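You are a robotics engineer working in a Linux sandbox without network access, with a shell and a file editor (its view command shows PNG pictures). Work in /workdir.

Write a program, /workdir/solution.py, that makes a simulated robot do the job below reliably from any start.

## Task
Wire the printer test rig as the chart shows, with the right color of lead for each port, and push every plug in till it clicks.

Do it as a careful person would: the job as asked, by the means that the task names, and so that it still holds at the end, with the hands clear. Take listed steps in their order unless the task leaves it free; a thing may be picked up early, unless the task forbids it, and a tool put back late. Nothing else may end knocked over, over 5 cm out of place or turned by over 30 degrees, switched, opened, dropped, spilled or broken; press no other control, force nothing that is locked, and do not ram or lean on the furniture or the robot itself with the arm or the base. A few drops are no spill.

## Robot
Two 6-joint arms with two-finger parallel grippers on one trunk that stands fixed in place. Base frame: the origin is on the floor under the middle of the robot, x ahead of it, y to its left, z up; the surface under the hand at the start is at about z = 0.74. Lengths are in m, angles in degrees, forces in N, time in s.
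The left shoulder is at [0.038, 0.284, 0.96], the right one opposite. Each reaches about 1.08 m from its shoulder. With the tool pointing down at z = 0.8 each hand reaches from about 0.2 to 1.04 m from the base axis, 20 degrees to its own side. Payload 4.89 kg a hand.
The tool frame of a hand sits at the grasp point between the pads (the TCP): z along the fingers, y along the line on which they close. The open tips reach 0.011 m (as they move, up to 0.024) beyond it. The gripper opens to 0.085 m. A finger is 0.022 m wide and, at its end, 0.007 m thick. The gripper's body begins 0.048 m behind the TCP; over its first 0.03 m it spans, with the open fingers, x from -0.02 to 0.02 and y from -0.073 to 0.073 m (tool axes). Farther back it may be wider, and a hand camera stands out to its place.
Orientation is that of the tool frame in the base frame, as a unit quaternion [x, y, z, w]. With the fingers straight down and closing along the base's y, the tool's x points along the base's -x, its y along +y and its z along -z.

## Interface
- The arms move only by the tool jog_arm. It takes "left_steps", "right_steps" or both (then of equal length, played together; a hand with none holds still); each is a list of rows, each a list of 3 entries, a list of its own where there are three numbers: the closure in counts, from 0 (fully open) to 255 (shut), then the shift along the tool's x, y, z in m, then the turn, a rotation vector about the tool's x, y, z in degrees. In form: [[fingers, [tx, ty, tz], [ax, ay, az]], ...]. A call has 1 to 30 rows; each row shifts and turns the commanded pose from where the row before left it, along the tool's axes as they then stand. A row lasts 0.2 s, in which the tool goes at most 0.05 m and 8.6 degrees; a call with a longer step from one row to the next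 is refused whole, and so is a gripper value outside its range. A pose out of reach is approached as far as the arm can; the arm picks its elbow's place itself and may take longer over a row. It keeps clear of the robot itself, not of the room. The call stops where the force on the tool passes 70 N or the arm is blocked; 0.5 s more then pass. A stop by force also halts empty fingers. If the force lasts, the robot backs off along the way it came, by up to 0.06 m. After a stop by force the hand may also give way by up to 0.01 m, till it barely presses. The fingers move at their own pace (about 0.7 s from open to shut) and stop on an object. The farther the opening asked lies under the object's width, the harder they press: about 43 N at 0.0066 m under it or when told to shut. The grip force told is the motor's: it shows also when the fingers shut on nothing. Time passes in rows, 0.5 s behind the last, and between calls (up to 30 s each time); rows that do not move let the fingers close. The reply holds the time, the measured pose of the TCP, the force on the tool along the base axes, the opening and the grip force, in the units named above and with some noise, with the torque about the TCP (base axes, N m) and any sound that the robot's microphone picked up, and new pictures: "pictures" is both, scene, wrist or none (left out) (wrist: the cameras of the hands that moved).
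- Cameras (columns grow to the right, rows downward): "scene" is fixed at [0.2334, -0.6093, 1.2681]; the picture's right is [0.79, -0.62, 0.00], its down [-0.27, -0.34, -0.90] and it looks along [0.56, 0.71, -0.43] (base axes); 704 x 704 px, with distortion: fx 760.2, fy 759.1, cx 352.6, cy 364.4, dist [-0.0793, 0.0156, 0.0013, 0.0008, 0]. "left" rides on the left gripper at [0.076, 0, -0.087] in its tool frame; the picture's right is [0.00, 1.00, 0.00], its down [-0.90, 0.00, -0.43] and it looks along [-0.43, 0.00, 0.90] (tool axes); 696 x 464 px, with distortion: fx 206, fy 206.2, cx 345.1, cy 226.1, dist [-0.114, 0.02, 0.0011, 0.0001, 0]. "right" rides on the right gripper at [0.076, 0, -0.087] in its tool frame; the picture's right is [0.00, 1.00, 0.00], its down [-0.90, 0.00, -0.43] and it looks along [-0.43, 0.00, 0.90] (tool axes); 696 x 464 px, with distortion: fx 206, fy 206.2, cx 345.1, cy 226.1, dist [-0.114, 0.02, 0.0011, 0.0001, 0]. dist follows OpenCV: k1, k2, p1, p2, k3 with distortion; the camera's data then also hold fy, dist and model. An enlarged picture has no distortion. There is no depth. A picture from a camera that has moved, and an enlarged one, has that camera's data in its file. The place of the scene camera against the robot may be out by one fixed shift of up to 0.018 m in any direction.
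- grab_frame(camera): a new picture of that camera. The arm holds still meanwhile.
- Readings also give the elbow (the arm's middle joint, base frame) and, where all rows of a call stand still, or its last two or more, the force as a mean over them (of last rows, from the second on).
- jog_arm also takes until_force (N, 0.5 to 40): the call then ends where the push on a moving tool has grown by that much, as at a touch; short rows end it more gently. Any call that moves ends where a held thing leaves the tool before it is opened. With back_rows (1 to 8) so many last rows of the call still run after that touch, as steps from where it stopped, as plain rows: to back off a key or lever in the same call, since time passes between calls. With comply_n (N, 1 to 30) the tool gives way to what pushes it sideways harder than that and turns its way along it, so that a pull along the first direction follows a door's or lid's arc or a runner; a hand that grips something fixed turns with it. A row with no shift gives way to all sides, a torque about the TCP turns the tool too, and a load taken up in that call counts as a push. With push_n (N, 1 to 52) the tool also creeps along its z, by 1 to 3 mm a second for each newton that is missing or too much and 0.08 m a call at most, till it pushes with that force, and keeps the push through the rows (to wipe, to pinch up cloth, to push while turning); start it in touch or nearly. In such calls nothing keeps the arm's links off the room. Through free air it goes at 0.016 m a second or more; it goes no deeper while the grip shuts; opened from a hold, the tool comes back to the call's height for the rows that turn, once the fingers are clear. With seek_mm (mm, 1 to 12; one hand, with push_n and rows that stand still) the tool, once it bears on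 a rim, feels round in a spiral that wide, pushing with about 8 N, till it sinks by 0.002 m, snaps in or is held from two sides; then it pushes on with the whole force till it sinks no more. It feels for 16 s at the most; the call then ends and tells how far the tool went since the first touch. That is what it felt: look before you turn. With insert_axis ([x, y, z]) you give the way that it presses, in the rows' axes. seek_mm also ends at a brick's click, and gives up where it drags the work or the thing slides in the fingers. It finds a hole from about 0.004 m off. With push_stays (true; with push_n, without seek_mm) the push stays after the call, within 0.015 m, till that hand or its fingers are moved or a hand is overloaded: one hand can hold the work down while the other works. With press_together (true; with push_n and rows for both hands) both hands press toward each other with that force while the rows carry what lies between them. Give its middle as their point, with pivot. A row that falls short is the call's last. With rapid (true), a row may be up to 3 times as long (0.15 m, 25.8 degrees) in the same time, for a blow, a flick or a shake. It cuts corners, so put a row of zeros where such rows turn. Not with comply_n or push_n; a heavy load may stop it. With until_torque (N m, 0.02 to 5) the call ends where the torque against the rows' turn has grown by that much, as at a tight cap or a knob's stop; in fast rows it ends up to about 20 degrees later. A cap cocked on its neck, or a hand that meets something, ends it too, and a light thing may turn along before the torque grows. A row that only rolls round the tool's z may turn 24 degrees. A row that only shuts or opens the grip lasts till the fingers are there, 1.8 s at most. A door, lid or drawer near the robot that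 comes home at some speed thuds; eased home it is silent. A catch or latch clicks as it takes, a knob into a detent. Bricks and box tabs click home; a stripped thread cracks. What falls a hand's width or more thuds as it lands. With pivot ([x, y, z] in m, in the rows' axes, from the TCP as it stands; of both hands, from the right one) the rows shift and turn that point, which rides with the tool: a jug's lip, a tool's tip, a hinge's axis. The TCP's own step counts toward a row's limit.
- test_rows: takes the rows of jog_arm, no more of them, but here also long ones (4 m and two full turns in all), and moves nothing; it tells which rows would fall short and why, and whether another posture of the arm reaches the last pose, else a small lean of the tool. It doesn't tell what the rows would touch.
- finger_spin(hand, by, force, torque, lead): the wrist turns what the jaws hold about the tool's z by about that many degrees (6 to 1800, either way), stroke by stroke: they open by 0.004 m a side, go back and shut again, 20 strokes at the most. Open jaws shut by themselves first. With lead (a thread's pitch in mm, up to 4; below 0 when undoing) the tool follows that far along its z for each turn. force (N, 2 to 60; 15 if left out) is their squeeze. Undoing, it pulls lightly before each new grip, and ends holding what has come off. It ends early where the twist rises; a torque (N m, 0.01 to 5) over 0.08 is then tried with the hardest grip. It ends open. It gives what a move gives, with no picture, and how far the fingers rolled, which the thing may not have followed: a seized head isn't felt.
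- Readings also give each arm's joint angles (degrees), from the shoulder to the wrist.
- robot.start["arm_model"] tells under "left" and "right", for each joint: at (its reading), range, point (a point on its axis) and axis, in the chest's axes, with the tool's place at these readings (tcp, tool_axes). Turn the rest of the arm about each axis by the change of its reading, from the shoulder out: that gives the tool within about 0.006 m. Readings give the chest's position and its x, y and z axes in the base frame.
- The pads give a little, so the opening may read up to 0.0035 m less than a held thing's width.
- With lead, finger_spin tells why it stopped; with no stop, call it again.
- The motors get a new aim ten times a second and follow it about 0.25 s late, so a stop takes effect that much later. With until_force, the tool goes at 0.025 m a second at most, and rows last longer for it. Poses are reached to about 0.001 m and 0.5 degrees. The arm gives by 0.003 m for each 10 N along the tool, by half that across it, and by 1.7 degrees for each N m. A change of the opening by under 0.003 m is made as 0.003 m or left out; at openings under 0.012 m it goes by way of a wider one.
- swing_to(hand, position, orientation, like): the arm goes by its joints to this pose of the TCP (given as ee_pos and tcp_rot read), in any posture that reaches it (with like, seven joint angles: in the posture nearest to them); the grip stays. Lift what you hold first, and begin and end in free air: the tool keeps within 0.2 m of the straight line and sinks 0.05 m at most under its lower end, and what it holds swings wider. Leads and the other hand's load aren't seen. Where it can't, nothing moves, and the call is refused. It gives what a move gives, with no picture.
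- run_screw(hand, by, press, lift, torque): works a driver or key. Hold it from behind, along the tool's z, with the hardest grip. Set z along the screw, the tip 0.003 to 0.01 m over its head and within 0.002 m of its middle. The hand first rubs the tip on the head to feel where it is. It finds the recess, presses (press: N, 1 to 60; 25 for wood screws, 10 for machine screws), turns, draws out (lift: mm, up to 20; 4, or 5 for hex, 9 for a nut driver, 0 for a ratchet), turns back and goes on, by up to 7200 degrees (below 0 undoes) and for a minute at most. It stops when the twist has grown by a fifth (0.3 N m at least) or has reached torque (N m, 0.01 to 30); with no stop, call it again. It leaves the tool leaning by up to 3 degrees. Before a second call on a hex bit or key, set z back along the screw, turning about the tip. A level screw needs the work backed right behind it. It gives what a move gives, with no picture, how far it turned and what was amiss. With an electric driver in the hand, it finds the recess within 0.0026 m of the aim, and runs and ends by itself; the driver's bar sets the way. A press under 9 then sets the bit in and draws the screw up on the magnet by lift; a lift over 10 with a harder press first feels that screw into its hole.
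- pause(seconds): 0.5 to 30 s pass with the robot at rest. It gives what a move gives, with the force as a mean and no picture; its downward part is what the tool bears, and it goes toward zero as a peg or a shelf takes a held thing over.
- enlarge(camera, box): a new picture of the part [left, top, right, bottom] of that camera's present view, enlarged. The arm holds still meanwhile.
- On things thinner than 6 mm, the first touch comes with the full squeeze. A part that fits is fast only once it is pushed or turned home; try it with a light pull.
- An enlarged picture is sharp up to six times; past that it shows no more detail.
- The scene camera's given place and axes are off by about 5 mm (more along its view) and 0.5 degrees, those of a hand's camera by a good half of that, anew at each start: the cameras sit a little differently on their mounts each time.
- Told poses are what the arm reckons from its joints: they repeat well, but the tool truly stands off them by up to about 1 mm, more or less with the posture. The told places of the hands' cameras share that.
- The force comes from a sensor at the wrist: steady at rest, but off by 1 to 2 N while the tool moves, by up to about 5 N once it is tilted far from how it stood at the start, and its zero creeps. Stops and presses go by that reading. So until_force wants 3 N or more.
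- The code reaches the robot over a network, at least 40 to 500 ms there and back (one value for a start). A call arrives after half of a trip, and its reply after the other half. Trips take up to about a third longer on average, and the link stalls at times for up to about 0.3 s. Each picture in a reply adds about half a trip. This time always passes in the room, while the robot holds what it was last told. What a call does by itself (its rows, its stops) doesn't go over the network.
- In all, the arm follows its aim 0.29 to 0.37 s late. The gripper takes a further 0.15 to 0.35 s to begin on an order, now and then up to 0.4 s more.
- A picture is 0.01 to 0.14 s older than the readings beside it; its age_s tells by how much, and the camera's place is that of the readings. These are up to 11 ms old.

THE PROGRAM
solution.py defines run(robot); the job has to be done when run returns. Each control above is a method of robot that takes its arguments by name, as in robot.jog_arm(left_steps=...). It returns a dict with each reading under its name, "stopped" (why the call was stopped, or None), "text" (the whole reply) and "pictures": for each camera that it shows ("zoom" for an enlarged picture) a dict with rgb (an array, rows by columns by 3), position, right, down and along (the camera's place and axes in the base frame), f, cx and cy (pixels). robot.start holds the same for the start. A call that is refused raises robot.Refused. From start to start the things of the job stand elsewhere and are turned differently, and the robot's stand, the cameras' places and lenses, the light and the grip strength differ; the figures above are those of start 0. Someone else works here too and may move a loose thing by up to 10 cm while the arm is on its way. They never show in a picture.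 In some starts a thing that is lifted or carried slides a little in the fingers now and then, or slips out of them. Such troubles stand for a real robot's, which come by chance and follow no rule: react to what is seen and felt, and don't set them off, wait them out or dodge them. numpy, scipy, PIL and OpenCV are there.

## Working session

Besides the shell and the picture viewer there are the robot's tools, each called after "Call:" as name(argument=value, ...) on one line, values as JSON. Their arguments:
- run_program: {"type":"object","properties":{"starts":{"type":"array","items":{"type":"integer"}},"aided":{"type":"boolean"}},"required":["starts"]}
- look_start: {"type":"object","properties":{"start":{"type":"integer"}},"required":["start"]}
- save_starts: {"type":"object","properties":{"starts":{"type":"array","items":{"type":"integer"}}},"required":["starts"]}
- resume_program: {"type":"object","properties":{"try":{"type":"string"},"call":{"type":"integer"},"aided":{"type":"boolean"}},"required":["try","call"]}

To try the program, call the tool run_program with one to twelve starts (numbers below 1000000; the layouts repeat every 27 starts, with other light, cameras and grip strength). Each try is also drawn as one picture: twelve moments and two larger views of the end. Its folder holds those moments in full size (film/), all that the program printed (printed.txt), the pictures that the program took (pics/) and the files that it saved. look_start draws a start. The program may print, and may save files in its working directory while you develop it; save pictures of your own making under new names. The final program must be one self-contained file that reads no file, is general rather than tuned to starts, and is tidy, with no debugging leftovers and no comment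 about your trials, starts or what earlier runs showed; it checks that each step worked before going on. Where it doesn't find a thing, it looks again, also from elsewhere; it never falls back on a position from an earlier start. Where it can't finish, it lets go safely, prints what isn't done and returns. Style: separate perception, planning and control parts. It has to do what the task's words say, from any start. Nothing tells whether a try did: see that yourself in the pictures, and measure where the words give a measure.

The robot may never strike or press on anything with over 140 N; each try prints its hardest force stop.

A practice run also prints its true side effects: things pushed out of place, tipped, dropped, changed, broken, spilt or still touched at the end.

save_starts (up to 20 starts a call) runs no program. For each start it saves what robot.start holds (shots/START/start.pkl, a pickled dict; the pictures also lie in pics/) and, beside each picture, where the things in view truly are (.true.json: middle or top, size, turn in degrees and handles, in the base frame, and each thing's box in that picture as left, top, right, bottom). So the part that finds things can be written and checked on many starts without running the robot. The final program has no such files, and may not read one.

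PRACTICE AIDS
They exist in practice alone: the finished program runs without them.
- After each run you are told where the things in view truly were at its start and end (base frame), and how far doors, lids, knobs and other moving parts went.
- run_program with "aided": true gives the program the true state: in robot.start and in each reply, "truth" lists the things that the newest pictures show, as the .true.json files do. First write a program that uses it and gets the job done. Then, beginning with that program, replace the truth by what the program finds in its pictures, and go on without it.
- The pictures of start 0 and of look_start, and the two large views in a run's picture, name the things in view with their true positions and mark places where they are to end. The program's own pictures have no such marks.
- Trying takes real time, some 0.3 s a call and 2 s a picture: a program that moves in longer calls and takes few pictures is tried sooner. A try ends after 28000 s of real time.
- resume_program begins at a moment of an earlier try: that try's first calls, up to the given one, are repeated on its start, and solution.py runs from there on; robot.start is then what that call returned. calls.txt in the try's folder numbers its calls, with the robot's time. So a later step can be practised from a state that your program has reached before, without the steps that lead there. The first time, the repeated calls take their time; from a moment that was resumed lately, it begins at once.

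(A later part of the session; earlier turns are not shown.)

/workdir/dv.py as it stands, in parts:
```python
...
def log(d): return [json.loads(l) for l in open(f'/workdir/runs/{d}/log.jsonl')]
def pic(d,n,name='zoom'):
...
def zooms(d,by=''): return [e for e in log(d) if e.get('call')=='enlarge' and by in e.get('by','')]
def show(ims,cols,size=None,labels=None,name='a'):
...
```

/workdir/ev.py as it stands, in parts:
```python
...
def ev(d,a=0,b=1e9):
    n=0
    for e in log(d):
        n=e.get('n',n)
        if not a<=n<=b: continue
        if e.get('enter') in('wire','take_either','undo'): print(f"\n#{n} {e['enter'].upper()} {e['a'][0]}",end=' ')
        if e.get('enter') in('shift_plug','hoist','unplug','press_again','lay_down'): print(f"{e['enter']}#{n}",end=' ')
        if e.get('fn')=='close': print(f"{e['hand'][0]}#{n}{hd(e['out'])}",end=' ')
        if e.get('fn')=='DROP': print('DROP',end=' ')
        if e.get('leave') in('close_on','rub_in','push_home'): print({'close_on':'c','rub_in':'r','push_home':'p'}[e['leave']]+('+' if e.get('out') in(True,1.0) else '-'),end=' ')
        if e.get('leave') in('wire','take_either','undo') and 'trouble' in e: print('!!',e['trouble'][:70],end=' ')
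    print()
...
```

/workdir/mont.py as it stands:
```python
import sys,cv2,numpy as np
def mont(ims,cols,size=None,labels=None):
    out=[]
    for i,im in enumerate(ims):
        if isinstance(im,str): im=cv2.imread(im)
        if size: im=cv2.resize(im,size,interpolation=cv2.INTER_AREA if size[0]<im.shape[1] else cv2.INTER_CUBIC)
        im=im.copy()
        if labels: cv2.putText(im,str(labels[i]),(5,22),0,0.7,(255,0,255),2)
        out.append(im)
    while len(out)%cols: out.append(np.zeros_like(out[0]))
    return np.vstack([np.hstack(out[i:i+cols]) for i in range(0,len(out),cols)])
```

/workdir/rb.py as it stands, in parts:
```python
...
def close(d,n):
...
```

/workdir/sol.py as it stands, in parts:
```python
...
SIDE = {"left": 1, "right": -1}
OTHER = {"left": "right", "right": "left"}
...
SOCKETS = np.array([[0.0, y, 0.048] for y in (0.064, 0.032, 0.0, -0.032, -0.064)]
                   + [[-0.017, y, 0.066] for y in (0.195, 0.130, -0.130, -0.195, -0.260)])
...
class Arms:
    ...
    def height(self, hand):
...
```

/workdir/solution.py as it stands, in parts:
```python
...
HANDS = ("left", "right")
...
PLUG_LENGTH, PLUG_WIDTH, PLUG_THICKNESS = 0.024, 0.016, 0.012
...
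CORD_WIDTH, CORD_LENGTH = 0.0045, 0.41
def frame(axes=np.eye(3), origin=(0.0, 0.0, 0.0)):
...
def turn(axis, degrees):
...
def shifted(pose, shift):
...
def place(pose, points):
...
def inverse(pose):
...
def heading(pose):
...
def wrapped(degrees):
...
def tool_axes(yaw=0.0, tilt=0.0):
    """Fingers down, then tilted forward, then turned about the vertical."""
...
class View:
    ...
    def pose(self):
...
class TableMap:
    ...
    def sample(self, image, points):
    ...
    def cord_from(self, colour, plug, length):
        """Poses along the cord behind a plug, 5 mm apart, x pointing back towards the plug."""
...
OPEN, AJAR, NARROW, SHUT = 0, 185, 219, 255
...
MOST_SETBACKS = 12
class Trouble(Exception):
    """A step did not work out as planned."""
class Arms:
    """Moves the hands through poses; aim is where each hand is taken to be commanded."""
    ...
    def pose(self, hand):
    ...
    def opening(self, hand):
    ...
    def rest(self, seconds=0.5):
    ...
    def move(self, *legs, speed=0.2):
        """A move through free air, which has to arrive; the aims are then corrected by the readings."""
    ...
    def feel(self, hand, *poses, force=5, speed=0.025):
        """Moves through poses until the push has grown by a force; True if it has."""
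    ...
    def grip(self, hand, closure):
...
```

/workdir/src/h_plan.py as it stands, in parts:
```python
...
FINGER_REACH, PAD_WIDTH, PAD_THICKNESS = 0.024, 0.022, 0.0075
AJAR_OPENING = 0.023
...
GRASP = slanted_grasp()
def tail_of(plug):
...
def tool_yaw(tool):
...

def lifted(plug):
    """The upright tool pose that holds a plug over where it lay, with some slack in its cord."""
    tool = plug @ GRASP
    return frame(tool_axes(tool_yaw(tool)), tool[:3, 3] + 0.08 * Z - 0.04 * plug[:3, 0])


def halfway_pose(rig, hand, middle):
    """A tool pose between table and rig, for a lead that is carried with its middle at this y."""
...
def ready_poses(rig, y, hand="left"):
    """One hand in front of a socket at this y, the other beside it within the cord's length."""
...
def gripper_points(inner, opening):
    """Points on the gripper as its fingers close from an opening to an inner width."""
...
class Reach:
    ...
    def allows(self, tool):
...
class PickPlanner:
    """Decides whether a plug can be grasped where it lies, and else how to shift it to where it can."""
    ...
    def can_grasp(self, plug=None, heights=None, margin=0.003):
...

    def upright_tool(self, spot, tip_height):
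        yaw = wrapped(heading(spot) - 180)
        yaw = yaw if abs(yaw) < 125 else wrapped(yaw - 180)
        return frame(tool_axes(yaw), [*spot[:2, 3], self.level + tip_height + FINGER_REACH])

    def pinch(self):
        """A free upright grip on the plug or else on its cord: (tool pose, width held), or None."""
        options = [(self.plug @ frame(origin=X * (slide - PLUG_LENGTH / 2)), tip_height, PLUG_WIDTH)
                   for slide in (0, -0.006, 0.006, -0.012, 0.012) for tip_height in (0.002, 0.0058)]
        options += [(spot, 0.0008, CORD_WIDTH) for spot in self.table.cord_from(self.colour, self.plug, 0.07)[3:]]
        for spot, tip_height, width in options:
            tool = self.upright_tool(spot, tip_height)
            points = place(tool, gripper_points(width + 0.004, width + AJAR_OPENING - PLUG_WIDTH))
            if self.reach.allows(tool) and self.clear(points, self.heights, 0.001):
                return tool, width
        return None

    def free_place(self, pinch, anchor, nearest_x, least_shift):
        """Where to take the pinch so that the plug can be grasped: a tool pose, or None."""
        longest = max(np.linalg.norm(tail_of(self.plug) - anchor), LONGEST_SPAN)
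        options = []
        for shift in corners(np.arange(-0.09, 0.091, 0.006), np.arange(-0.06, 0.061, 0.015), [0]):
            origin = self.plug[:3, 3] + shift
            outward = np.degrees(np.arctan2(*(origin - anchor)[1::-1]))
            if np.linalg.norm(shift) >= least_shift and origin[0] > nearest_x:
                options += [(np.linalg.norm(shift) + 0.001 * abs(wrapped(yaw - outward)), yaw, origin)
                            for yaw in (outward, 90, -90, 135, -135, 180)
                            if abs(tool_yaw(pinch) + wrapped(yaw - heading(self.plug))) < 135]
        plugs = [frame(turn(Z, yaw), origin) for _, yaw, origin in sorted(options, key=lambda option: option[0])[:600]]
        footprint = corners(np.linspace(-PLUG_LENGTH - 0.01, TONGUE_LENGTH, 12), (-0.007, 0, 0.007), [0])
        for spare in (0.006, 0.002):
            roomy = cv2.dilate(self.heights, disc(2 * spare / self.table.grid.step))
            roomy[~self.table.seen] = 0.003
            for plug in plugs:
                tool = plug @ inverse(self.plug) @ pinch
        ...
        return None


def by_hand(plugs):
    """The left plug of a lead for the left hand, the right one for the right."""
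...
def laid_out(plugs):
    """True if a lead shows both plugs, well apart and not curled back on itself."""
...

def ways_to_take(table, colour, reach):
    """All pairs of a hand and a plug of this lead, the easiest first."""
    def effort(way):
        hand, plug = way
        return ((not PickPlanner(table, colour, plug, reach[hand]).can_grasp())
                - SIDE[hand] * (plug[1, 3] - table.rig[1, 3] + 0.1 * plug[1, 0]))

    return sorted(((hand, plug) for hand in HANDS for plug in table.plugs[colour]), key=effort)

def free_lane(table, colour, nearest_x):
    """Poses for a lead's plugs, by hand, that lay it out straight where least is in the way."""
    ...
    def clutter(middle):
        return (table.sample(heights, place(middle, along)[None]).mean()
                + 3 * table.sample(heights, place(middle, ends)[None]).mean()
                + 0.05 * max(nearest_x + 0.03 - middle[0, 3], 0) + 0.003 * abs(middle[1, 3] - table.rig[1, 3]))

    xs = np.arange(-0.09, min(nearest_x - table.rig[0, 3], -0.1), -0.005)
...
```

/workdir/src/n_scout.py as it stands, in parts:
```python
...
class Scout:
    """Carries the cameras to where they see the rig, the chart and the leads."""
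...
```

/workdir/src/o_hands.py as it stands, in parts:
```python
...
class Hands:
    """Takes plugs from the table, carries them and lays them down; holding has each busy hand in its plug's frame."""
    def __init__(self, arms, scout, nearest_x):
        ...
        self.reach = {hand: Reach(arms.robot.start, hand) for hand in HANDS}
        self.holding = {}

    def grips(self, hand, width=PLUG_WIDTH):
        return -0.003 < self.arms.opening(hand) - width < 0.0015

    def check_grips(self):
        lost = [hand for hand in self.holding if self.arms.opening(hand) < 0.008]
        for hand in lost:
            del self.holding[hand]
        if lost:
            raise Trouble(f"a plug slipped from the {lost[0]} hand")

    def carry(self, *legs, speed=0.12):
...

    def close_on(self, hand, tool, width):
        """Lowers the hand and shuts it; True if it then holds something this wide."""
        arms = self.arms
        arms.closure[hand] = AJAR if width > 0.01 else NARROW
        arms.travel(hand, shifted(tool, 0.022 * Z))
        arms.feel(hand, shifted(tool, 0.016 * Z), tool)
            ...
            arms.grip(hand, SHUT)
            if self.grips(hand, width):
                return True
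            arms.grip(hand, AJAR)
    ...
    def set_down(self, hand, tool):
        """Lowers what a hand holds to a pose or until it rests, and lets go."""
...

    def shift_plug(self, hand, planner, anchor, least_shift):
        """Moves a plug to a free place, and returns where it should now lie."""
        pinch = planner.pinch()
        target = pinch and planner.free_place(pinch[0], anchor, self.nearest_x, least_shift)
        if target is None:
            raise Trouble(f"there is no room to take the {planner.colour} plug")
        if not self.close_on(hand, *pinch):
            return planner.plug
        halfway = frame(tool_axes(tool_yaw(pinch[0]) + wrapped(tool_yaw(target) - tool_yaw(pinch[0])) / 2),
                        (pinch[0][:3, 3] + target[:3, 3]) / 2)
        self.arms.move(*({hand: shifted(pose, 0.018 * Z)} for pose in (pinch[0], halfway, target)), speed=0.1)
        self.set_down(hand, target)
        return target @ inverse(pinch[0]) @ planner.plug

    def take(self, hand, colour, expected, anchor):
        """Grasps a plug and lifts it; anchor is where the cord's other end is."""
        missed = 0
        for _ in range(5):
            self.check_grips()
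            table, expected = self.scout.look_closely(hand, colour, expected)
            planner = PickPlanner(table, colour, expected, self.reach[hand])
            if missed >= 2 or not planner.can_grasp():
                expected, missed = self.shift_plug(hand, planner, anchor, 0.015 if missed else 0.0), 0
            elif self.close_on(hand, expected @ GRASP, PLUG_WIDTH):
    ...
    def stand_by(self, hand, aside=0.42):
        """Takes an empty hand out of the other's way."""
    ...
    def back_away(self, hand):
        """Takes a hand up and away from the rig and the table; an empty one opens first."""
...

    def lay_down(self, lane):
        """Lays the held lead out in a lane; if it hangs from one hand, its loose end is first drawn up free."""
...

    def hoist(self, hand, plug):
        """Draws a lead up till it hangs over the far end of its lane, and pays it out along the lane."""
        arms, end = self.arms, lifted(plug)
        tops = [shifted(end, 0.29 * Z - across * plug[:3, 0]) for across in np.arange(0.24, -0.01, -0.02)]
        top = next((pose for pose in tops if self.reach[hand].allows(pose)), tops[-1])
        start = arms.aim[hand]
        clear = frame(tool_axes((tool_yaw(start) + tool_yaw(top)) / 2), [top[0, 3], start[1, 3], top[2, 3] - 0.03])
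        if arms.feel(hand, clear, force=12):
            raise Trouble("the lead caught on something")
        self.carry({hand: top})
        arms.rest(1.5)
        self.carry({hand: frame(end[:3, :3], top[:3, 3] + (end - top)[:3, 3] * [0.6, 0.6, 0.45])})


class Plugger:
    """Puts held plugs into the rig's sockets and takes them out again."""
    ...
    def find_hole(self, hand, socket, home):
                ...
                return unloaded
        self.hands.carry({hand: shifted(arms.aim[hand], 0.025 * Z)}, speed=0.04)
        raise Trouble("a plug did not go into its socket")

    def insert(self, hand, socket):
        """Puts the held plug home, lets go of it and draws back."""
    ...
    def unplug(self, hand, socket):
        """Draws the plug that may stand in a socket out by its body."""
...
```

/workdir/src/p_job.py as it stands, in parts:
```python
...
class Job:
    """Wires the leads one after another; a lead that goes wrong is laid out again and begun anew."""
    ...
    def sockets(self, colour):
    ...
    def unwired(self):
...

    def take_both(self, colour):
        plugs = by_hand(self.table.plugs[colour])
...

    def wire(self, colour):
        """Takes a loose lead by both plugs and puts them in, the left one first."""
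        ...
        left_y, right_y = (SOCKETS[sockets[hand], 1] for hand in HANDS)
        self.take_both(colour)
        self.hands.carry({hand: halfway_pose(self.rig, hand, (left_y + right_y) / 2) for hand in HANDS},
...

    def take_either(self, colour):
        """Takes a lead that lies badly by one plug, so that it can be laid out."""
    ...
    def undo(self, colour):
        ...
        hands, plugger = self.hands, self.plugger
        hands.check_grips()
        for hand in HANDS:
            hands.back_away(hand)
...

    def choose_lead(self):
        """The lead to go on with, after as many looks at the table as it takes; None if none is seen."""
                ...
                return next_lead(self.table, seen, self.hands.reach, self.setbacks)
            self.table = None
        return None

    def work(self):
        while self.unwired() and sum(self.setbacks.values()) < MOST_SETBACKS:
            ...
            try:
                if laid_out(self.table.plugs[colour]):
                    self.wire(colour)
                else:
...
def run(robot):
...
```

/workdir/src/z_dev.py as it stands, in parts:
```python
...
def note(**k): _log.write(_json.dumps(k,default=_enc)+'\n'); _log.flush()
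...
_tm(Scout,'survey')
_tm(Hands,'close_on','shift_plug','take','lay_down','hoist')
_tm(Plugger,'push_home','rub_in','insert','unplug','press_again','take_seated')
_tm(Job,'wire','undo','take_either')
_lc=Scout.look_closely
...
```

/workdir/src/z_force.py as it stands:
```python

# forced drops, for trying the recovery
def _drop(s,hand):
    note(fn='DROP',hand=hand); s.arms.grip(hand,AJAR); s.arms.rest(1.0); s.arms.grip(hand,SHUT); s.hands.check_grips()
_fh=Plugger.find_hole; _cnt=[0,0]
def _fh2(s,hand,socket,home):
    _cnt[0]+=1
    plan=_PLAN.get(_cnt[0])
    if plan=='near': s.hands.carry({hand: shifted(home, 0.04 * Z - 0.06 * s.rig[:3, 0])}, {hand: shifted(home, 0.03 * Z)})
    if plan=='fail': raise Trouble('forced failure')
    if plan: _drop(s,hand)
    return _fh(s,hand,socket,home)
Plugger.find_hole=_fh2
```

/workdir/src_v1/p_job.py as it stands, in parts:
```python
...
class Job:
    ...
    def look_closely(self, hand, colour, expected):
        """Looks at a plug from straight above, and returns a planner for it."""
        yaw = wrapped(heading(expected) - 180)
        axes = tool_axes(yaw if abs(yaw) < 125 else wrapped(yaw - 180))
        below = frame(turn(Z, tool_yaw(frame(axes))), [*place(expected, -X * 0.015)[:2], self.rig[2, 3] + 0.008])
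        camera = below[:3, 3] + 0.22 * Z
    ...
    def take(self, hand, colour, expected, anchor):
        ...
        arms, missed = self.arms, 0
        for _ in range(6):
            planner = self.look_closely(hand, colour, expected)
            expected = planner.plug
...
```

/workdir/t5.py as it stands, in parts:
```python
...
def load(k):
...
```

View /workdir/v/a.png

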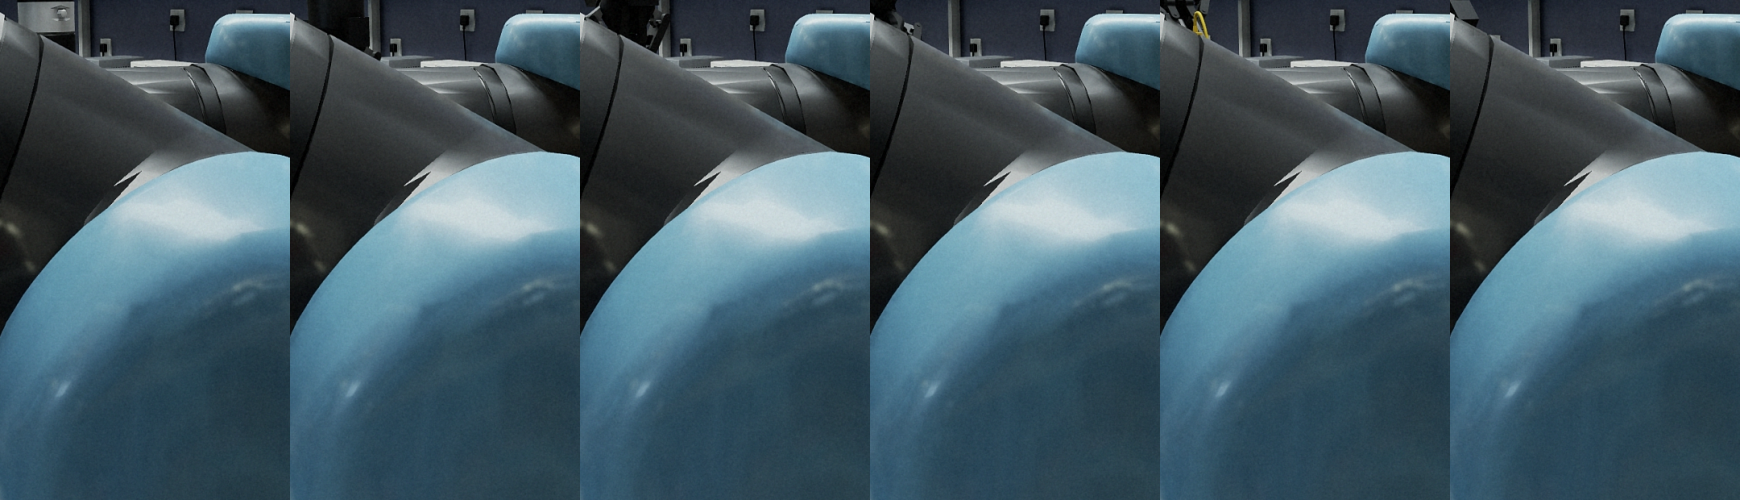

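```bash
cd /workdir; python - <<'EOF'
s=open('src/h_plan.py').read()
a=s.index('    def upright_tool('); b=s.index('    def free_place(')
s=s[:a]+'''    def pinch(self):
        """A free grip from above on the plug or else on its cord: (tool pose, width held), or None."""
        options = [(self.plug @ frame(origin=X * (slide - PLUG_LENGTH / 2)), lean, tip_height, PLUG_WIDTH)
                   for lean, tip_height in ((0, 0.002), (0, 0.0058), (13, 0.001), (-13, 0.001))
                   for slide in (0, -0.006, 0.006, -0.012, 0.012)]
        options += [(spot, 0, 0.0008, CORD_WIDTH) for spot in self.table.cord_from(self.colour, self.plug, 0.07)[3:]]
        for spot, lean, tip_height, width in options:
            points = gripper_points(width + 0.004, width + AJAR_OPENING - PLUG_WIDTH)
            tool = frame(turn(spot[:3, 0], lean) @ tool_axes(yaw_over(spot)), spot[:3, 3])
            tool = tool @ frame(origin=-Z * (FINGER_REACH - PLUG_THICKNESS / 2))
            tool = shifted(tool, Z * (self.level + tip_height - place(tool, points)[:, 2].min()))
            if self.reach.allows(tool) and self.clear(place(tool, points), self.heights, 0.001):
                return tool, width
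        return None

    def rolled(self, tool, plug):
        """The tool pose that has a plug, pinched on its side, rolled nearly flat just over the table."""
        axis = plug[:3, 0] * np.sign(np.cross(plug[:3, 0], Z) @ (self.reach.shoulder - plug[:3, 3]))
        roll = frame(turn(axis, 62), plug[:3, 3]) @ frame(origin=-plug[:3, 3])
        lowest = place(roll @ tool, gripper_points(PLUG_THICKNESS, AJAR_OPENING))[:, 2].min()
        return shifted(roll @ tool, Z * (self.level + 0.014 - lowest))

'''+s[b:]
s=s.replace('''def lifted(plug):''','''def yaw_over(plug):
    """The yaw of a tool that closes across a plug, within the wrist's comfortable range."""
    yaw = wrapped(heading(plug) - 180)
    return yaw if abs(yaw) < 125 else wrapped(yaw - 180)


def lifted(plug):''')
s=s.replace('''        return (table.sample(heights, place(middle, along)[None]).mean()
                + 3 * table.sample(heights, place(middle, ends)[None]).mean()
                + 0.05 * max(nearest_x + 0.03 - middle[0, 3], 0) + 0.003 * abs(middle[1, 3] - table.rig[1, 3]))
''','''        x, y, _ = place(inverse(table.rig), middle[:3, 3])
        return (table.sample(heights, place(middle, along)[None]).mean()
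                + 3 * table.sample(heights, place(middle, ends)[None]).mean()
                + 0.05 * max(nearest_x + 0.03 - middle[0, 3], x + 0.12, 0) + 0.003 * np.hypot(x + 0.15, y + 0.03))
''')
s+='''
def hoisting_poses(plug, reach):
    """Tool poses that hang a lead over its lane's far end and pay it out till the held plug is nearly in place."""
    outward, yaw = plug[:3, 0], tool_yaw(plug @ GRASP)

    def over(inward, height, tilt):
        return frame(tool_axes(yaw, tilt), plug[:3, 3] + height * Z - inward * outward)

    inward = next((way for way in np.arange(0.44, 0.1, -0.02) if reach.allows(over(way, 0.43, 45))), 0.1)
    return ([over(inward, 0.43, 45)],
            [over(inward, 0.385, 45), over(0.7 * inward, 0.33, 35), over(0.3 * inward, 0.21, 15)])

'''
open('src/h_plan.py','w').write(s)

s=open('src/n_scout.py').read()
s=s.replace('''        yaw = wrapped(heading(expected) - 180)
        yaw = yaw if abs(yaw) < 125 else wrapped(yaw - 180)
''','''        yaw = yaw_over(expected)
''')
open('src/n_scout.py','w').write(s)

s=open('src/o_hands.py').read()
s=s.replace('''    def check_grips(self):
        lost = [hand for hand in self.holding if self.arms.opening(hand) < 0.008]
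        for hand in lost:
            del self.holding[hand]
        if lost:
''','''    def note_losses(self):
        lost = [hand for hand in self.holding if self.arms.opening(hand) < 0.008]
        for hand in lost:
            del self.holding[hand]
        return lost

    def check_grips(self):
        lost = self.note_losses()
        if lost:
''')
s=s.replace('''    def close_on(self, hand, tool, width):
        """Lowers the hand and shuts it; True if it then holds something this wide."""
        arms = self.arms
        arms.closure[hand] = AJAR if width > 0.01 else NARROW
''','''    def close_on(self, hand, tool, *widths):
        """Lowers the hand and shuts it; True if it then holds something of one of these widths."""
        arms = self.arms
        arms.closure[hand] = AJAR if max(widths) > 0.01 else NARROW
''').replace('''            if self.grips(hand, width):
''','''            if any(self.grips(hand, width) for width in widths):
''').replace("return -0.003 < self.arms.opening(hand) - width < 0.0015","return -0.0025 < self.arms.opening(hand) - width < 0.0015")
a=s.index('    def shift_plug('); b=s.index('    def take(')
s=s[:a]+'''    def shift_plug(self, hand, planner, anchor, least_shift):
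        """Moves a plug to a free place, rolls it over if it lay on its side, and returns where it should now lie."""
        arms, pinch = self.arms, planner.pinch()
        target = pinch and planner.free_place(pinch[0], anchor, self.nearest_x, least_shift)
        if target is None:
            raise Trouble(f"there is no room to take the {planner.colour} plug")
        tool, width = pinch
        if not self.close_on(hand, tool, width, *[PLUG_THICKNESS] * (width == PLUG_WIDTH)):
            return planner.plug
        halfway = frame(turn(Z, wrapped(tool_yaw(target) - tool_yaw(tool)) / 2) @ tool[:3, :3],
                        (tool[:3, 3] + target[:3, 3]) / 2)
        arms.move(*({hand: shifted(pose, 0.018 * Z)} for pose in (tool, halfway, target)), speed=0.1)
        plug = target @ inverse(tool) @ planner.plug
        if self.grips(hand, PLUG_THICKNESS):
            rolled = planner.rolled(target, plug)
            arms.move({hand: frame(target[:3, :3], rolled[:3, 3] + 0.01 * Z)}, {hand: rolled}, speed=0.1)
            arms.grip(hand, AJAR)
            arms.move({hand: shifted(rolled, 0.02 * Z - 0.05 * rolled[:3, 2])})
        else:
            self.set_down(hand, target)
        return plug

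'''+s[b:]
s=s.replace('for _ in range(5):\n            self.check_grips()','for _ in range(6):\n            self.check_grips()')
a=s.index('    def hoist('); b=s.index('class Plugger')
s=s[:a]+'''    def hoist(self, hand, plug):
        """Draws a lead up till it hangs free, and pays it out along its lane."""
        arms, start = self.arms, self.arms.aim[hand]
        rising, falling = hoisting_poses(plug, self.reach[hand])
        yaw = (tool_yaw(start) + tool_yaw(rising[0])) / 2
        clear = frame(tool_axes(yaw), [min(plug[0, 3], self.rig[0, 3] - 0.17), start[1, 3], plug[2, 3] + 0.34])
        if arms.feel(hand, clear, force=12):
            raise Trouble("the lead caught on something")
        self.carry(*({hand: pose} for pose in rising), speed=0.08)
        arms.rest(2.0)
        self.carry(*({hand: pose} for pose in falling), speed=0.08)


'''+s[b:]
open('src/o_hands.py','w').write(s)
s=open('src/p_job.py').read()
s=s.replace('''        hands.check_grips()
        for hand in HANDS:''','''        hands.note_losses()
        for hand in HANDS:''')
open('src/p_job.py','w').write(s)
EOF
cat > mkres.py <<'EOF'
# mkres.py RUN plugged-list extra-code-file : solution.py that continues RUN's job from a resumed moment
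import sys,pickle,base64,subprocess
from rb import *
d=sys.argv[1]; L=log(d); k=int(d.split('start')[1])
c=[e['out'] for e in L if e.get('fn')=='calibrate'][-2:]
chart=[e['out'] for e in L if e.get('fn')=='read_chart' and e['out']][0]
st=pickle.load(open(f'/workdir/shots/{k}/start.pkl','rb'))
st={a:b for a,b in st.items() if a!='truth'}
st['pictures']={h:{**st['pictures'][h],'rgb':None} for h in HANDS}
blob=base64.b64encode(pickle.dumps((st,c,chart))).decode()
subprocess.run(['python','build.py','z_dev.py',*sys.argv[3:]])
open('solution.py','a').write(f'''
import pickle,base64
def _run(robot):
    st,c,chart=pickle.loads(base64.b64decode("{blob}"))
    for h in HANDS: st['pictures'][h]['rgb']=np.zeros((464,696,3))
    now=robot.start; robot.start=st
    arms=Arms(robot); job=Job.__new__(Job); job.arms=arms; job.scout=s=Scout(arms)
    arms.reading=robot.pause(seconds=0.5); arms.aim={{h:arms.pose(h) for h in HANDS}}
    arms.closure={{h:(SHUT if arms.opening(h)<0.018 else AJAR) for h in HANDS}}
    for h,x in zip(HANDS,c): s.eyes.mount[h]=np.array(x[0]); s.rig_by_hand[h]=np.array(x[1]); note(fn='calibrate',out=x)
    s.rig=job.rig=frame(s.rig_by_hand['left'][:3,:3],(s.rig_by_hand['left'][:3,3]+s.rig_by_hand['right'][:3,3])/2)
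    job.chart=chart; job.table=None; job.hands=Hands(arms,s,s.rig[0,3]-0.21); job.plugger=Plugger(arms,job.hands,s.rig_by_hand)
    job.setbacks=dict.fromkeys(chart,0)
    for col in "{sys.argv[2]}".split(','):
        if col: job.plugger.plugged|=set(chart[col]); job.plugger.entered|=set(chart[col])
    global MOST_SETBACKS; MOST_SETBACKS=4
    job.work(); print(job.unwired())
''')
EOF
python build.py; python - <<'EOF'
import sys; sys.path.insert(0,'/workdir')
from rb import *
for d,n in (('014_start2',226),('014_start9',250),('014_start4',209),('014_start2',317)):
    t,v,reach=close(d,n)
    pl=t.plugs['green'][0]; P=PickPlanner(t,'green',pl,reach)
    pin=P.pinch(); tg=P.free_place(pin[0],place(pl,-0.4*X),0.63,0)
    print(d,n,pl[:3,3],pin[0][:3,2:].T,pin[1],tg[:3,3],P.rolled(tg,tg@inverse(pin[0])@pl)[:3,2:].T)
EOF
python mkres.py 014_start2 red,blue,yellow,white; sed -n 352,364p runs/014_start2/calls.txt | tr '\n' ';'
```

```text
014_start2 226 [ 0.7623 -0.2752  0.746 ] [[ 0.2243 -0.0176 -0.9744]
 [ 0.7592 -0.2629  0.7687]] 0.016 [ 0.7343 -0.2632  0.7687] [[ 0.9659  0.     -0.2588]
 [ 0.7164 -0.2632  0.8067]]
014_start9 250 [ 0.8116 -0.1728  0.7457] [[ 0.2243 -0.0176 -0.9744]
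 [ 0.8085 -0.1605  0.7684]] 0.016 [ 0.7835 -0.1608  0.7684] [[ 0.9659  0.     -0.2588]
 [ 0.7657 -0.1608  0.8063]]
014_start4 209 [0.7637 0.3562 0.7471] [[ 0.2249 -0.0059 -0.9744]
 [ 0.7593  0.3443  0.7697]] 0.016 [0.7356 0.3442 0.7697] [[ 0.9659 -0.     -0.2588]
 [ 0.7178  0.3442  0.8077]]
014_start2 317 [ 0.7524 -0.2416  0.746 ] [[ 0.      0.     -1.    ]
 [ 0.7412 -0.2373  0.7661]] 0.016 [ 0.7404 -0.2296  0.7661] [[ 0.8829  0.     -0.4695]
 [ 0.7227 -0.2296  0.7886]]
352 658.3 s jog_arm;353 659.9 s jog_arm;354 661.3 s jog_arm;355 662.6 s jog_arm;356 663.8 s jog_arm;357 665.5 s jog_arm;358 668.4 s jog_arm;359 669.8 s pause;360 670.1 s enlarge;361 670.7 s enlarge;362 671.2 s enlarge;363 671.7 s enlarge;364 675.1 s jog_arm;
```

Call:
resume_program(try="014_start2", call=313, aided=true)

```text
start 2: the program ran to its end; ended at 1223 s after 279 calls; force stops 0; side effects: rig green lead a is still touched; picture: runs/016_start2/film.png
truly, at the start (base frame, m): motor lead middle [0.652, -0.073, 0.744]; motor plug middle [0.686, 0.143, 0.746], turned -17.0 degrees; motor plug middle [0.677, -0.292, 0.746], turned -167.0 degrees; motor lead middle [0.731, -0.046, 0.743]; motor plug middle [0.731, 0.177, 0.746], turned 0.0 degrees; motor plug middle [0.731, -0.27, 0.746], turned 180.0 degrees; motor lead middle [0.634, -0.078, 0.743]; motor plug middle [0.629, 0.145, 0.746], turned 1.0 degrees; motor plug middle [0.64, -0.301, 0.746], turned -179.0 degrees; motor lead middle [0.762, -0.01, 0.743]; motor plug middle [0.762, 0.213, 0.746], turned 0.0 degrees; motor plug middle [0.762, -0.234, 0.746], turned 180.0 degrees; motor lead middle [0.685, -0.012, 0.743]; motor plug middle [0.669, 0.21, 0.746], turned 1.0 degrees; motor plug middle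 [0.694, -0.235, 0.746], turned 180.0 degrees; servo middle [0.712, -0.41, 0.749], turned -84.0 degrees
truly, at the end (base frame, m): motor lead middle [0.848, 0.077, 0.922]; motor plug middle [0.827, 0.12, 0.817], turned 90.0 degrees; motor plug middle [0.844, 0.054, 0.799], turned 90.0 degrees; motor lead middle [0.876, 0.102, 0.909]; motor plug middle [0.827, 0.185, 0.817], turned 90.0 degrees; motor plug middle [0.844, 0.022, 0.8], turned 90.0 degrees; motor lead middle [0.869, -0.14, 0.899]; motor plug middle [0.844, -0.01, 0.799], turned 90.0 degrees; motor plug middle [0.827, -0.27, 0.817], turned 90.0 degrees; motor lead middle [0.613, 0.052, 0.784]; motor plug middle [0.641, -0.128, 0.871], turned 8.0 degrees; motor plug middle [0.712, 0.141, 0.748], turned 84.0 degrees; motor lead middle [0.861, -0.103, 0.919]; motor plug middle [0.844, -0.074, 0.799], turned 90.0 degrees; motor plug middle [0.827, -0.14, 0.817], turned 90.0 degrees; servo middle [0.712, -0.41, 0.749], turned -84.0 degrees
truly, parts that move: mailer left inner wall turns from 90 (shut) to 0 (open) degrees: -0 at the start, -0 to -0 on the way, -0 at the end
With the green lead, the green plug could not be grasped.
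With the green lead, the green plug could not be grasped.
With the green lead, the green plug could not be grasped.
With the green lead, the green plug could not be grasped.
['green']
```

```bash
cd /workdir; python ev.py 016_start2; python - <<'EOF'
import sys; sys.path.insert(0,'/workdir')
from dv import *
d='016_start2'
zs=zooms(d,'look_closely')
ims=[pic(d,e['n'])['rgb'] for e in zs][:20]
show(ims,5,(348,232),[str(e['n']) for e in zs])
EOF
```

```text
#7 TAKE_EITHER green r#11(0.752,-0.241,-21) shift_plug#11 c+ r#21(0.699,-0.224,-22) shift_plug#21 c+ r#31(0.660,-0.267,-38) shift_plug#31 c+ r#41(0.658,-0.261,-36) shift_plug#41 c+ r#51(0.656,-0.251,-32) shift_plug#51 c+ r#61(0.669,-0.256,-30) shift_plug#61 c+ !! the green plug could not be grasped 
#68 UNDO green 
#77 WIRE green r#80(0.657,-0.268,-40) shift_plug#80 c+ r#90(0.690,-0.265,-43) shift_plug#90 c+ r#100(0.749,-0.255,-32) shift_plug#100 c+ r#110(0.708,-0.235,-27) shift_plug#110 c+ r#120(0.703,-0.207,-24) shift_plug#120 c+ r#130(0.700,-0.174,-18) shift_plug#130 c+ !! the green plug could not be grasped 
#137 UNDO green 
#146 WIRE green l#149(0.779,0.128,-2) shift_plug#149 c+ l#159(0.749,0.104,22) shift_plug#159 c+ l#169(0.745,0.085,25) shift_plug#169 c+ l#179(0.771,0.055,15) shift_plug#179 c+ l#189(0.743,0.030,21) shift_plug#189 c+ l#199(0.758,-0.021,-2) shift_plug#199 c+ !! the green plug could not be grasped 
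#206 UNDO green 
#215 WIRE green r#218(0.780,-0.267,15) shift_plug#218 c+ r#228(0.771,-0.254,-8) shift_plug#228 c+ r#238(0.750,-0.214,-2) shift_plug#238 c+ r#248(0.724,-0.196,-5) shift_plug#248 c+ r#258(0.701,-0.174,-8) shift_plug#258 c+ r#268(0.682,-0.144,-6) shift_plug#268 c+ !! the green plug could not be grasped 
#275 UNDO green 
```

View /workdir/v/a.png

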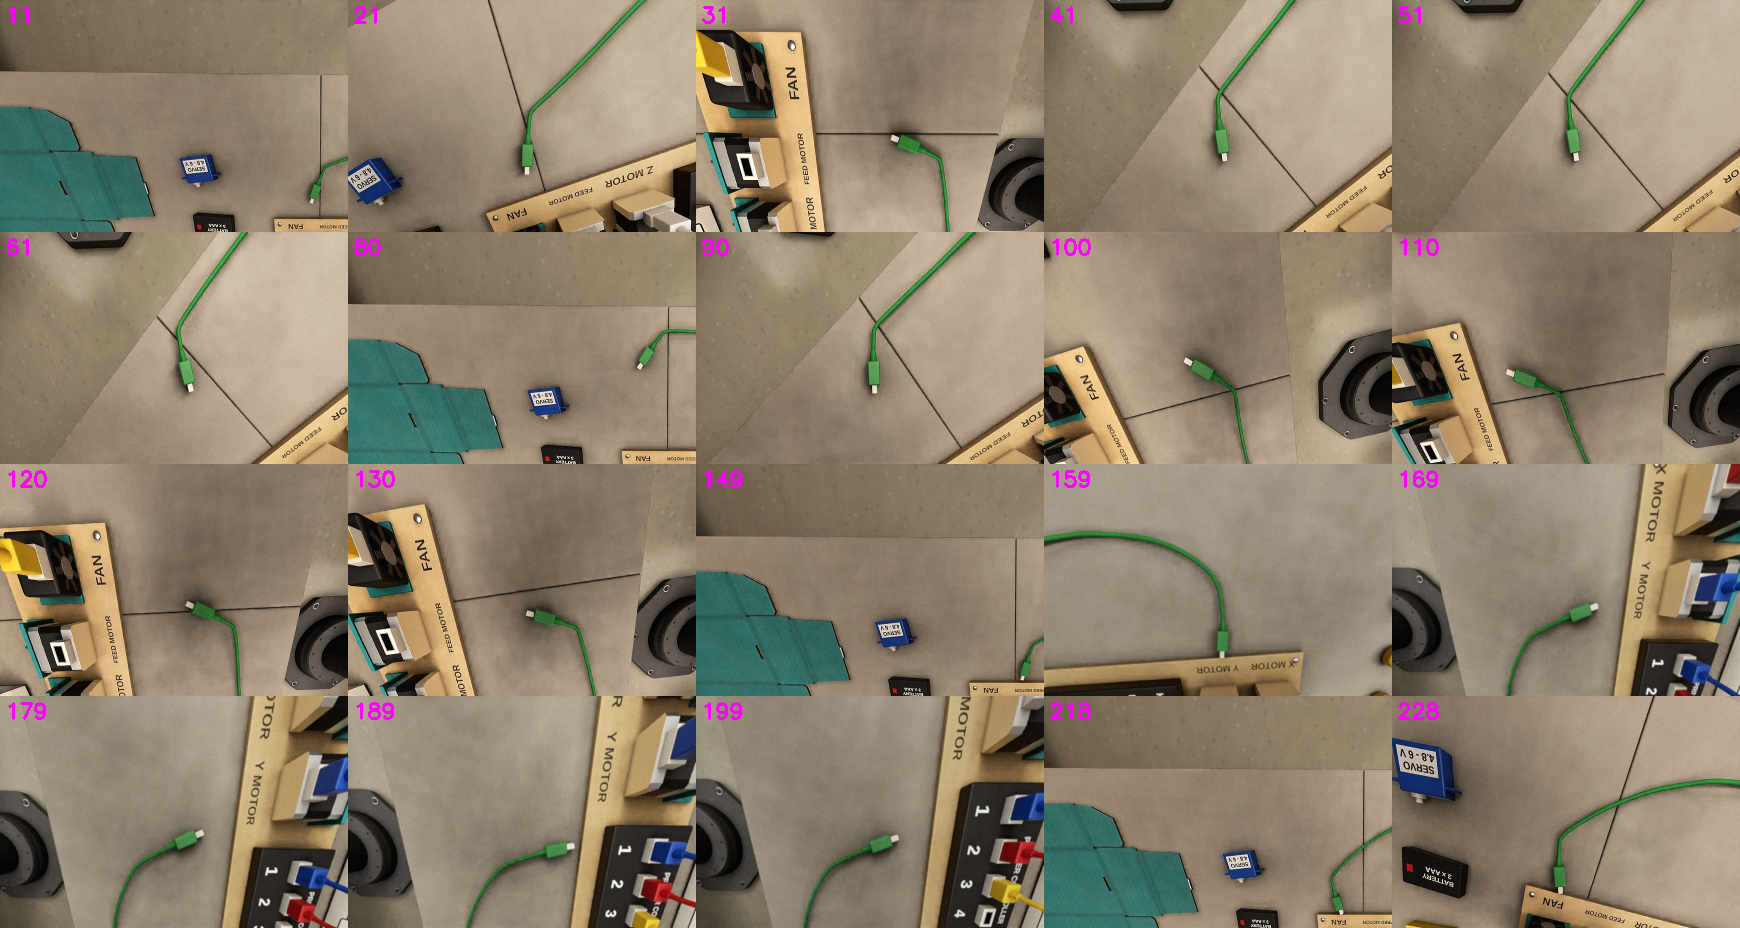

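```bash
cd /workdir; python - <<'EOF'
s=open('src/h_plan.py').read()
a=s.index('    def rolled('); b=s.index('    def free_place(')
s=s[:a]+s[b:]
a=s.index('def hoisting_poses(')
s=s[:a]+'''def pay_out_poses(plug, reach, crosswise):
    """Tool poses that hang a lead over its lane's far end, then pay it out towards this plug's place.

    Held crosswise, the lead comes to lie rolled by a quarter turn.
    """
    outward = plug[:3, 0]
    yaw, forward = (0, 0.035) if crosswise else (tool_yaw(plug @ GRASP), 0)

    def over(inward, height, tilt=45):
        return frame(tool_axes(yaw, 45 if crosswise else tilt), plug[:3, 3] + height * Z - inward * outward - forward * X)

    inward = next((way for way in np.arange(0.44, 0.1, -0.02) if reach.allows(over(way, 0.43))), 0.1)
    return [over(inward, 0.43), over(inward, 0.385), over(0.7 * inward, 0.33, 35), over(0.3 * inward, 0.21, 15),
            over(0.06, 0.11) if crosswise else lifted(plug)]

'''
s=s.replace('''def ways_to_take(table, colour, reach):
    """All pairs of a hand and a plug of this lead, the easiest first."""
    def effort(way):
        hand, plug = way
        return ((not PickPlanner(table, colour, plug, reach[hand]).can_grasp())
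                - SIDE[hand] * (plug[1, 3] - table.rig[1, 3] + 0.1 * plug[1, 0]))

''','''def ways_to_begin(table, colour, reach):
    """Pairs of a hand and a plug by which to take up a lead, the best first."""
    def effort(way):
        hand, plug = way
        return ((not PickPlanner(table, colour, plug, reach[hand]).can_grasp())
                - 4 * SIDE[hand] * (plug[1, 3] - table.rig[1, 3] + 0.1 * plug[1, 0]))

    if laid_out(table.plugs[colour]):
        return list(by_hand(table.plugs[colour]).items())
''')
open('src/h_plan.py','w').write(s)

s=open('src/o_hands.py').read()
s=s.replace('''        self.holding = {}
''','''        self.holding, self.misfit = {}, None
''')
s=s.replace('''        plug = target @ inverse(tool) @ planner.plug
        if self.grips(hand, PLUG_THICKNESS):
            rolled = planner.rolled(target, plug)
            arms.move({hand: frame(target[:3, :3], rolled[:3, 3] + 0.01 * Z)}, {hand: rolled}, speed=0.1)
            arms.grip(hand, AJAR)
            arms.move({hand: shifted(rolled, 0.02 * Z - 0.05 * rolled[:3, 2])})
        else:
            self.set_down(hand, target)
        return plug
''','''        self.set_down(hand, target)
        return target @ inverse(tool) @ planner.plug
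''').replace("Moves a plug to a free place, rolls it over if it lay on its side, and returns","Moves a plug to a free place, and returns")
s=s.replace('''    def close_on(self, hand, tool, *widths):
        """Lowers the hand and shuts it; True if it then holds something of one of these widths."""
        arms = self.arms
        arms.closure[hand] = AJAR if max(widths) > 0.01 else NARROW
''','''    def close_on(self, hand, tool, width):
        """Lowers the hand and shuts it; True if it then holds the cord or plug of this width, or the plug on its side."""
        arms, widths = self.arms, (width, min(width, PLUG_THICKNESS))
        arms.closure[hand] = AJAR if width == PLUG_WIDTH else NARROW
''').replace("self.close_on(hand, tool, width, *[PLUG_THICKNESS] * (width == PLUG_WIDTH))","self.close_on(hand, tool, width)")
s=s.replace('''    def take(self, hand, colour, expected, anchor):
        """Grasps a plug and lifts it; anchor is where the cord's other end is."""
        missed = 0
''','''    def take(self, hand, colour, expected, anchor=None):
        """Grasps a plug and lifts it; anchor is where the cord's other end is, unless the other hand has it."""
        missed = 0
        if anchor is None:
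            anchor = tail_of(self.arms.aim[OTHER[hand]] @ inverse(GRASP))
''')
a=s.index('    def lay_down('); b=s.index('class Plugger')
s=s[:a]+'''    def badly_held(self):
        """The hands that have a plug by its flat sides, or one that would not go in."""
        return [hand for hand in self.holding if hand == self.misfit or not self.grips(hand)]

    def put_back(self, hand, lane):
        """Lays one hand's plug down at its end of the lane; the other hand keeps what it holds."""
        if len(self.holding) == 2 and self.arms.height(hand) > self.rig[2, 3] + 0.15:
            middle = place(inverse(self.rig), sum(self.arms.aim[each][:3, 3] for each in HANDS) / 2)[1]
            self.carry({each: halfway_pose(self.rig, each, middle) for each in HANDS})
        self.carry({each: lifted(lane[each]) for each in self.holding}, {hand: shifted(lane[hand] @ GRASP, 0.025 * Z)})
        self.set_down(hand, lane[hand] @ GRASP)
        self.misfit = None
        self.arms.move({hand: shifted(lifted(lane[hand]), 0.1 * Z)})

    def pay_out(self, hand, lane, rolled):
        """Draws a lead up by the held plug till it hangs free, and lays its loose end down along the lane."""
        arms, start = self.arms, self.arms.aim[hand]
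        top, *way = pay_out_poses(lane[hand], self.reach[hand], rolled == self.grips(hand))
        self.stand_by(OTHER[hand])
        clear = frame(tool_axes((tool_yaw(start) + tool_yaw(top)) / 2),
                      [min(top[0, 3], self.rig[0, 3] - 0.17), start[1, 3], top[2, 3] - 0.09])
        if arms.feel(hand, clear, force=12):
            raise Trouble("the lead caught on something")
        self.carry({hand: top}, speed=0.08)
        arms.rest(2.0)
        self.carry(*({hand: pose} for pose in way), speed=0.08)


'''+s[b:]
s=s.replace('''        self.hands.carry({hand: shifted(arms.aim[hand], 0.025 * Z)}, speed=0.04)
        raise''','''        self.hands.misfit = hand
        self.hands.carry({hand: shifted(arms.aim[hand], 0.025 * Z)}, speed=0.04)
        raise''')
open('src/o_hands.py','w').write(s)

s=open('src/p_job.py').read()
a=s.index('    def take_both('); b=s.index('    def wire(')
s=s[:a]+'''    def lane(self, colour):
        return free_lane(self.table, colour, self.hands.nearest_x)

    def take_up(self, colour):
        """Takes a lead from the table: by both plugs if it lies well, else by one."""
        plugs, ways = self.table.plugs[colour], ways_to_begin(self.table, colour, self.hands.reach)
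        hand, plug = ways[self.setbacks[colour] % len(ways)]
        if laid_out(plugs):
            other = by_hand(plugs)[OTHER[hand]]
            self.hands.take(hand, colour, plug, tail_of(other))
            self.hands.take(OTHER[hand], colour, other)
        else:
            self.hands.stand_by(OTHER[hand], 0.5)
            self.hands.take(hand, colour, plug, place(plug, -0.2 * X))

    def gather(self, colour):
        """Gets both plugs of a lead properly in hand, from whatever the hands hold now."""
        hands = self.hands
        if not hands.holding:
            self.take_up(colour)
        for tries in range(3):
            if len(hands.holding) == 2 and hands.badly_held():
                hands.put_back(hands.badly_held()[0], self.lane(colour))
            if len(hands.holding) == 1:
                hand, lane = next(iter(hands.holding)), self.lane(colour)
                hands.pay_out(hand, lane, rolled=tries == 1)
                hands.take(OTHER[hand], colour, lane[OTHER[hand]])
            if not hands.badly_held():
                return
        raise Trouble("a plug keeps lying on its side")

'''+s[b:]
s=s.replace('self.take_both(colour)','self.gather(colour)')
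a=s.index('    def take_either('); b=s.index('    def choose_lead(')
s=s[:a]+'''    def back_out(self, colour):
        """Gets the hands clear of rig and table, and takes a half-wired lead out of the rig again."""
        hands, plugger = self.hands, self.plugger
        hands.note_losses()
        for hand in HANDS:
            hands.back_away(hand)
        for hand, socket in self.sockets(colour).items():
            if socket in plugger.entered:
                if hand not in hands.holding:
                    hands.carry(ready_poses(self.rig, SOCKETS[socket, 1], hand))
                plugger.unplug(hand, socket)
                hands.back_away(hand)

    def put_down(self, colour):
        self.hands.note_losses()
        for hand in list(self.hands.holding):
            self.hands.put_back(hand, self.lane(colour))

    def insist(self, step, colour):
        for _ in range(3):
            try:
                return step(colour)
            except Trouble as trouble:
                print(f"While taking back the {colour} lead, {trouble}.")

    def attempt(self, colour):
        """Wires a lead, trying again as long as a hand has hold of it; ends with empty hands."""
        for _ in range(4):
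            try:
                return self.wire(colour)
            except Trouble as trouble:
                print(f"With the {colour} lead, {trouble}.")
            if colour not in self.unwired():
                return
            self.setbacks[colour] += 1
            self.insist(self.back_out, colour)
            if not self.hands.holding:
                return
        self.insist(self.put_down, colour)
        for hand in HANDS:
            self.arms.grip(hand, AJAR)
        self.hands.holding.clear()

'''+s[b:]
a=s.index('            try:\n                if laid_out'); b=s.index('            self.table = None\n\n\ndef run')
s=s[:a]+'            self.attempt(colour)\n'+s[b:]
open('src/p_job.py','w').write(s)
s=open('src/z_dev.py').read()
s=s.replace("'lay_down','hoist'","'put_back','pay_out'").replace("'undo','take_either'","'back_out'")
open('src/z_dev.py','w').write(s)
s=open('ev.py').read()
s=s.replace("'undo'","'back_out'").replace("'hoist'","'pay_out'").replace("'lay_down'","'put_back'")
s=s.replace("        if e.get('fn')=='DROP'","        if e.get('call')=='jog_arm' and e['by'].startswith('call<play<grip<close_on') and 0.009<min(e['left_opening'],e['right_opening'])<0.0135: print('SIDE',end=' ')\n        if e.get('fn')=='DROP'")
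open('ev.py','w').write(s)
EOF
cat >> src/z_force.py <<'EOF'
_PLAN={1:'near',3:'near',7:'fail',11:'far',12:'far',17:'near'}
EOF
python build.py z_dev.py z_force.py; python -c "import sol"
```

```text
(no output)
```

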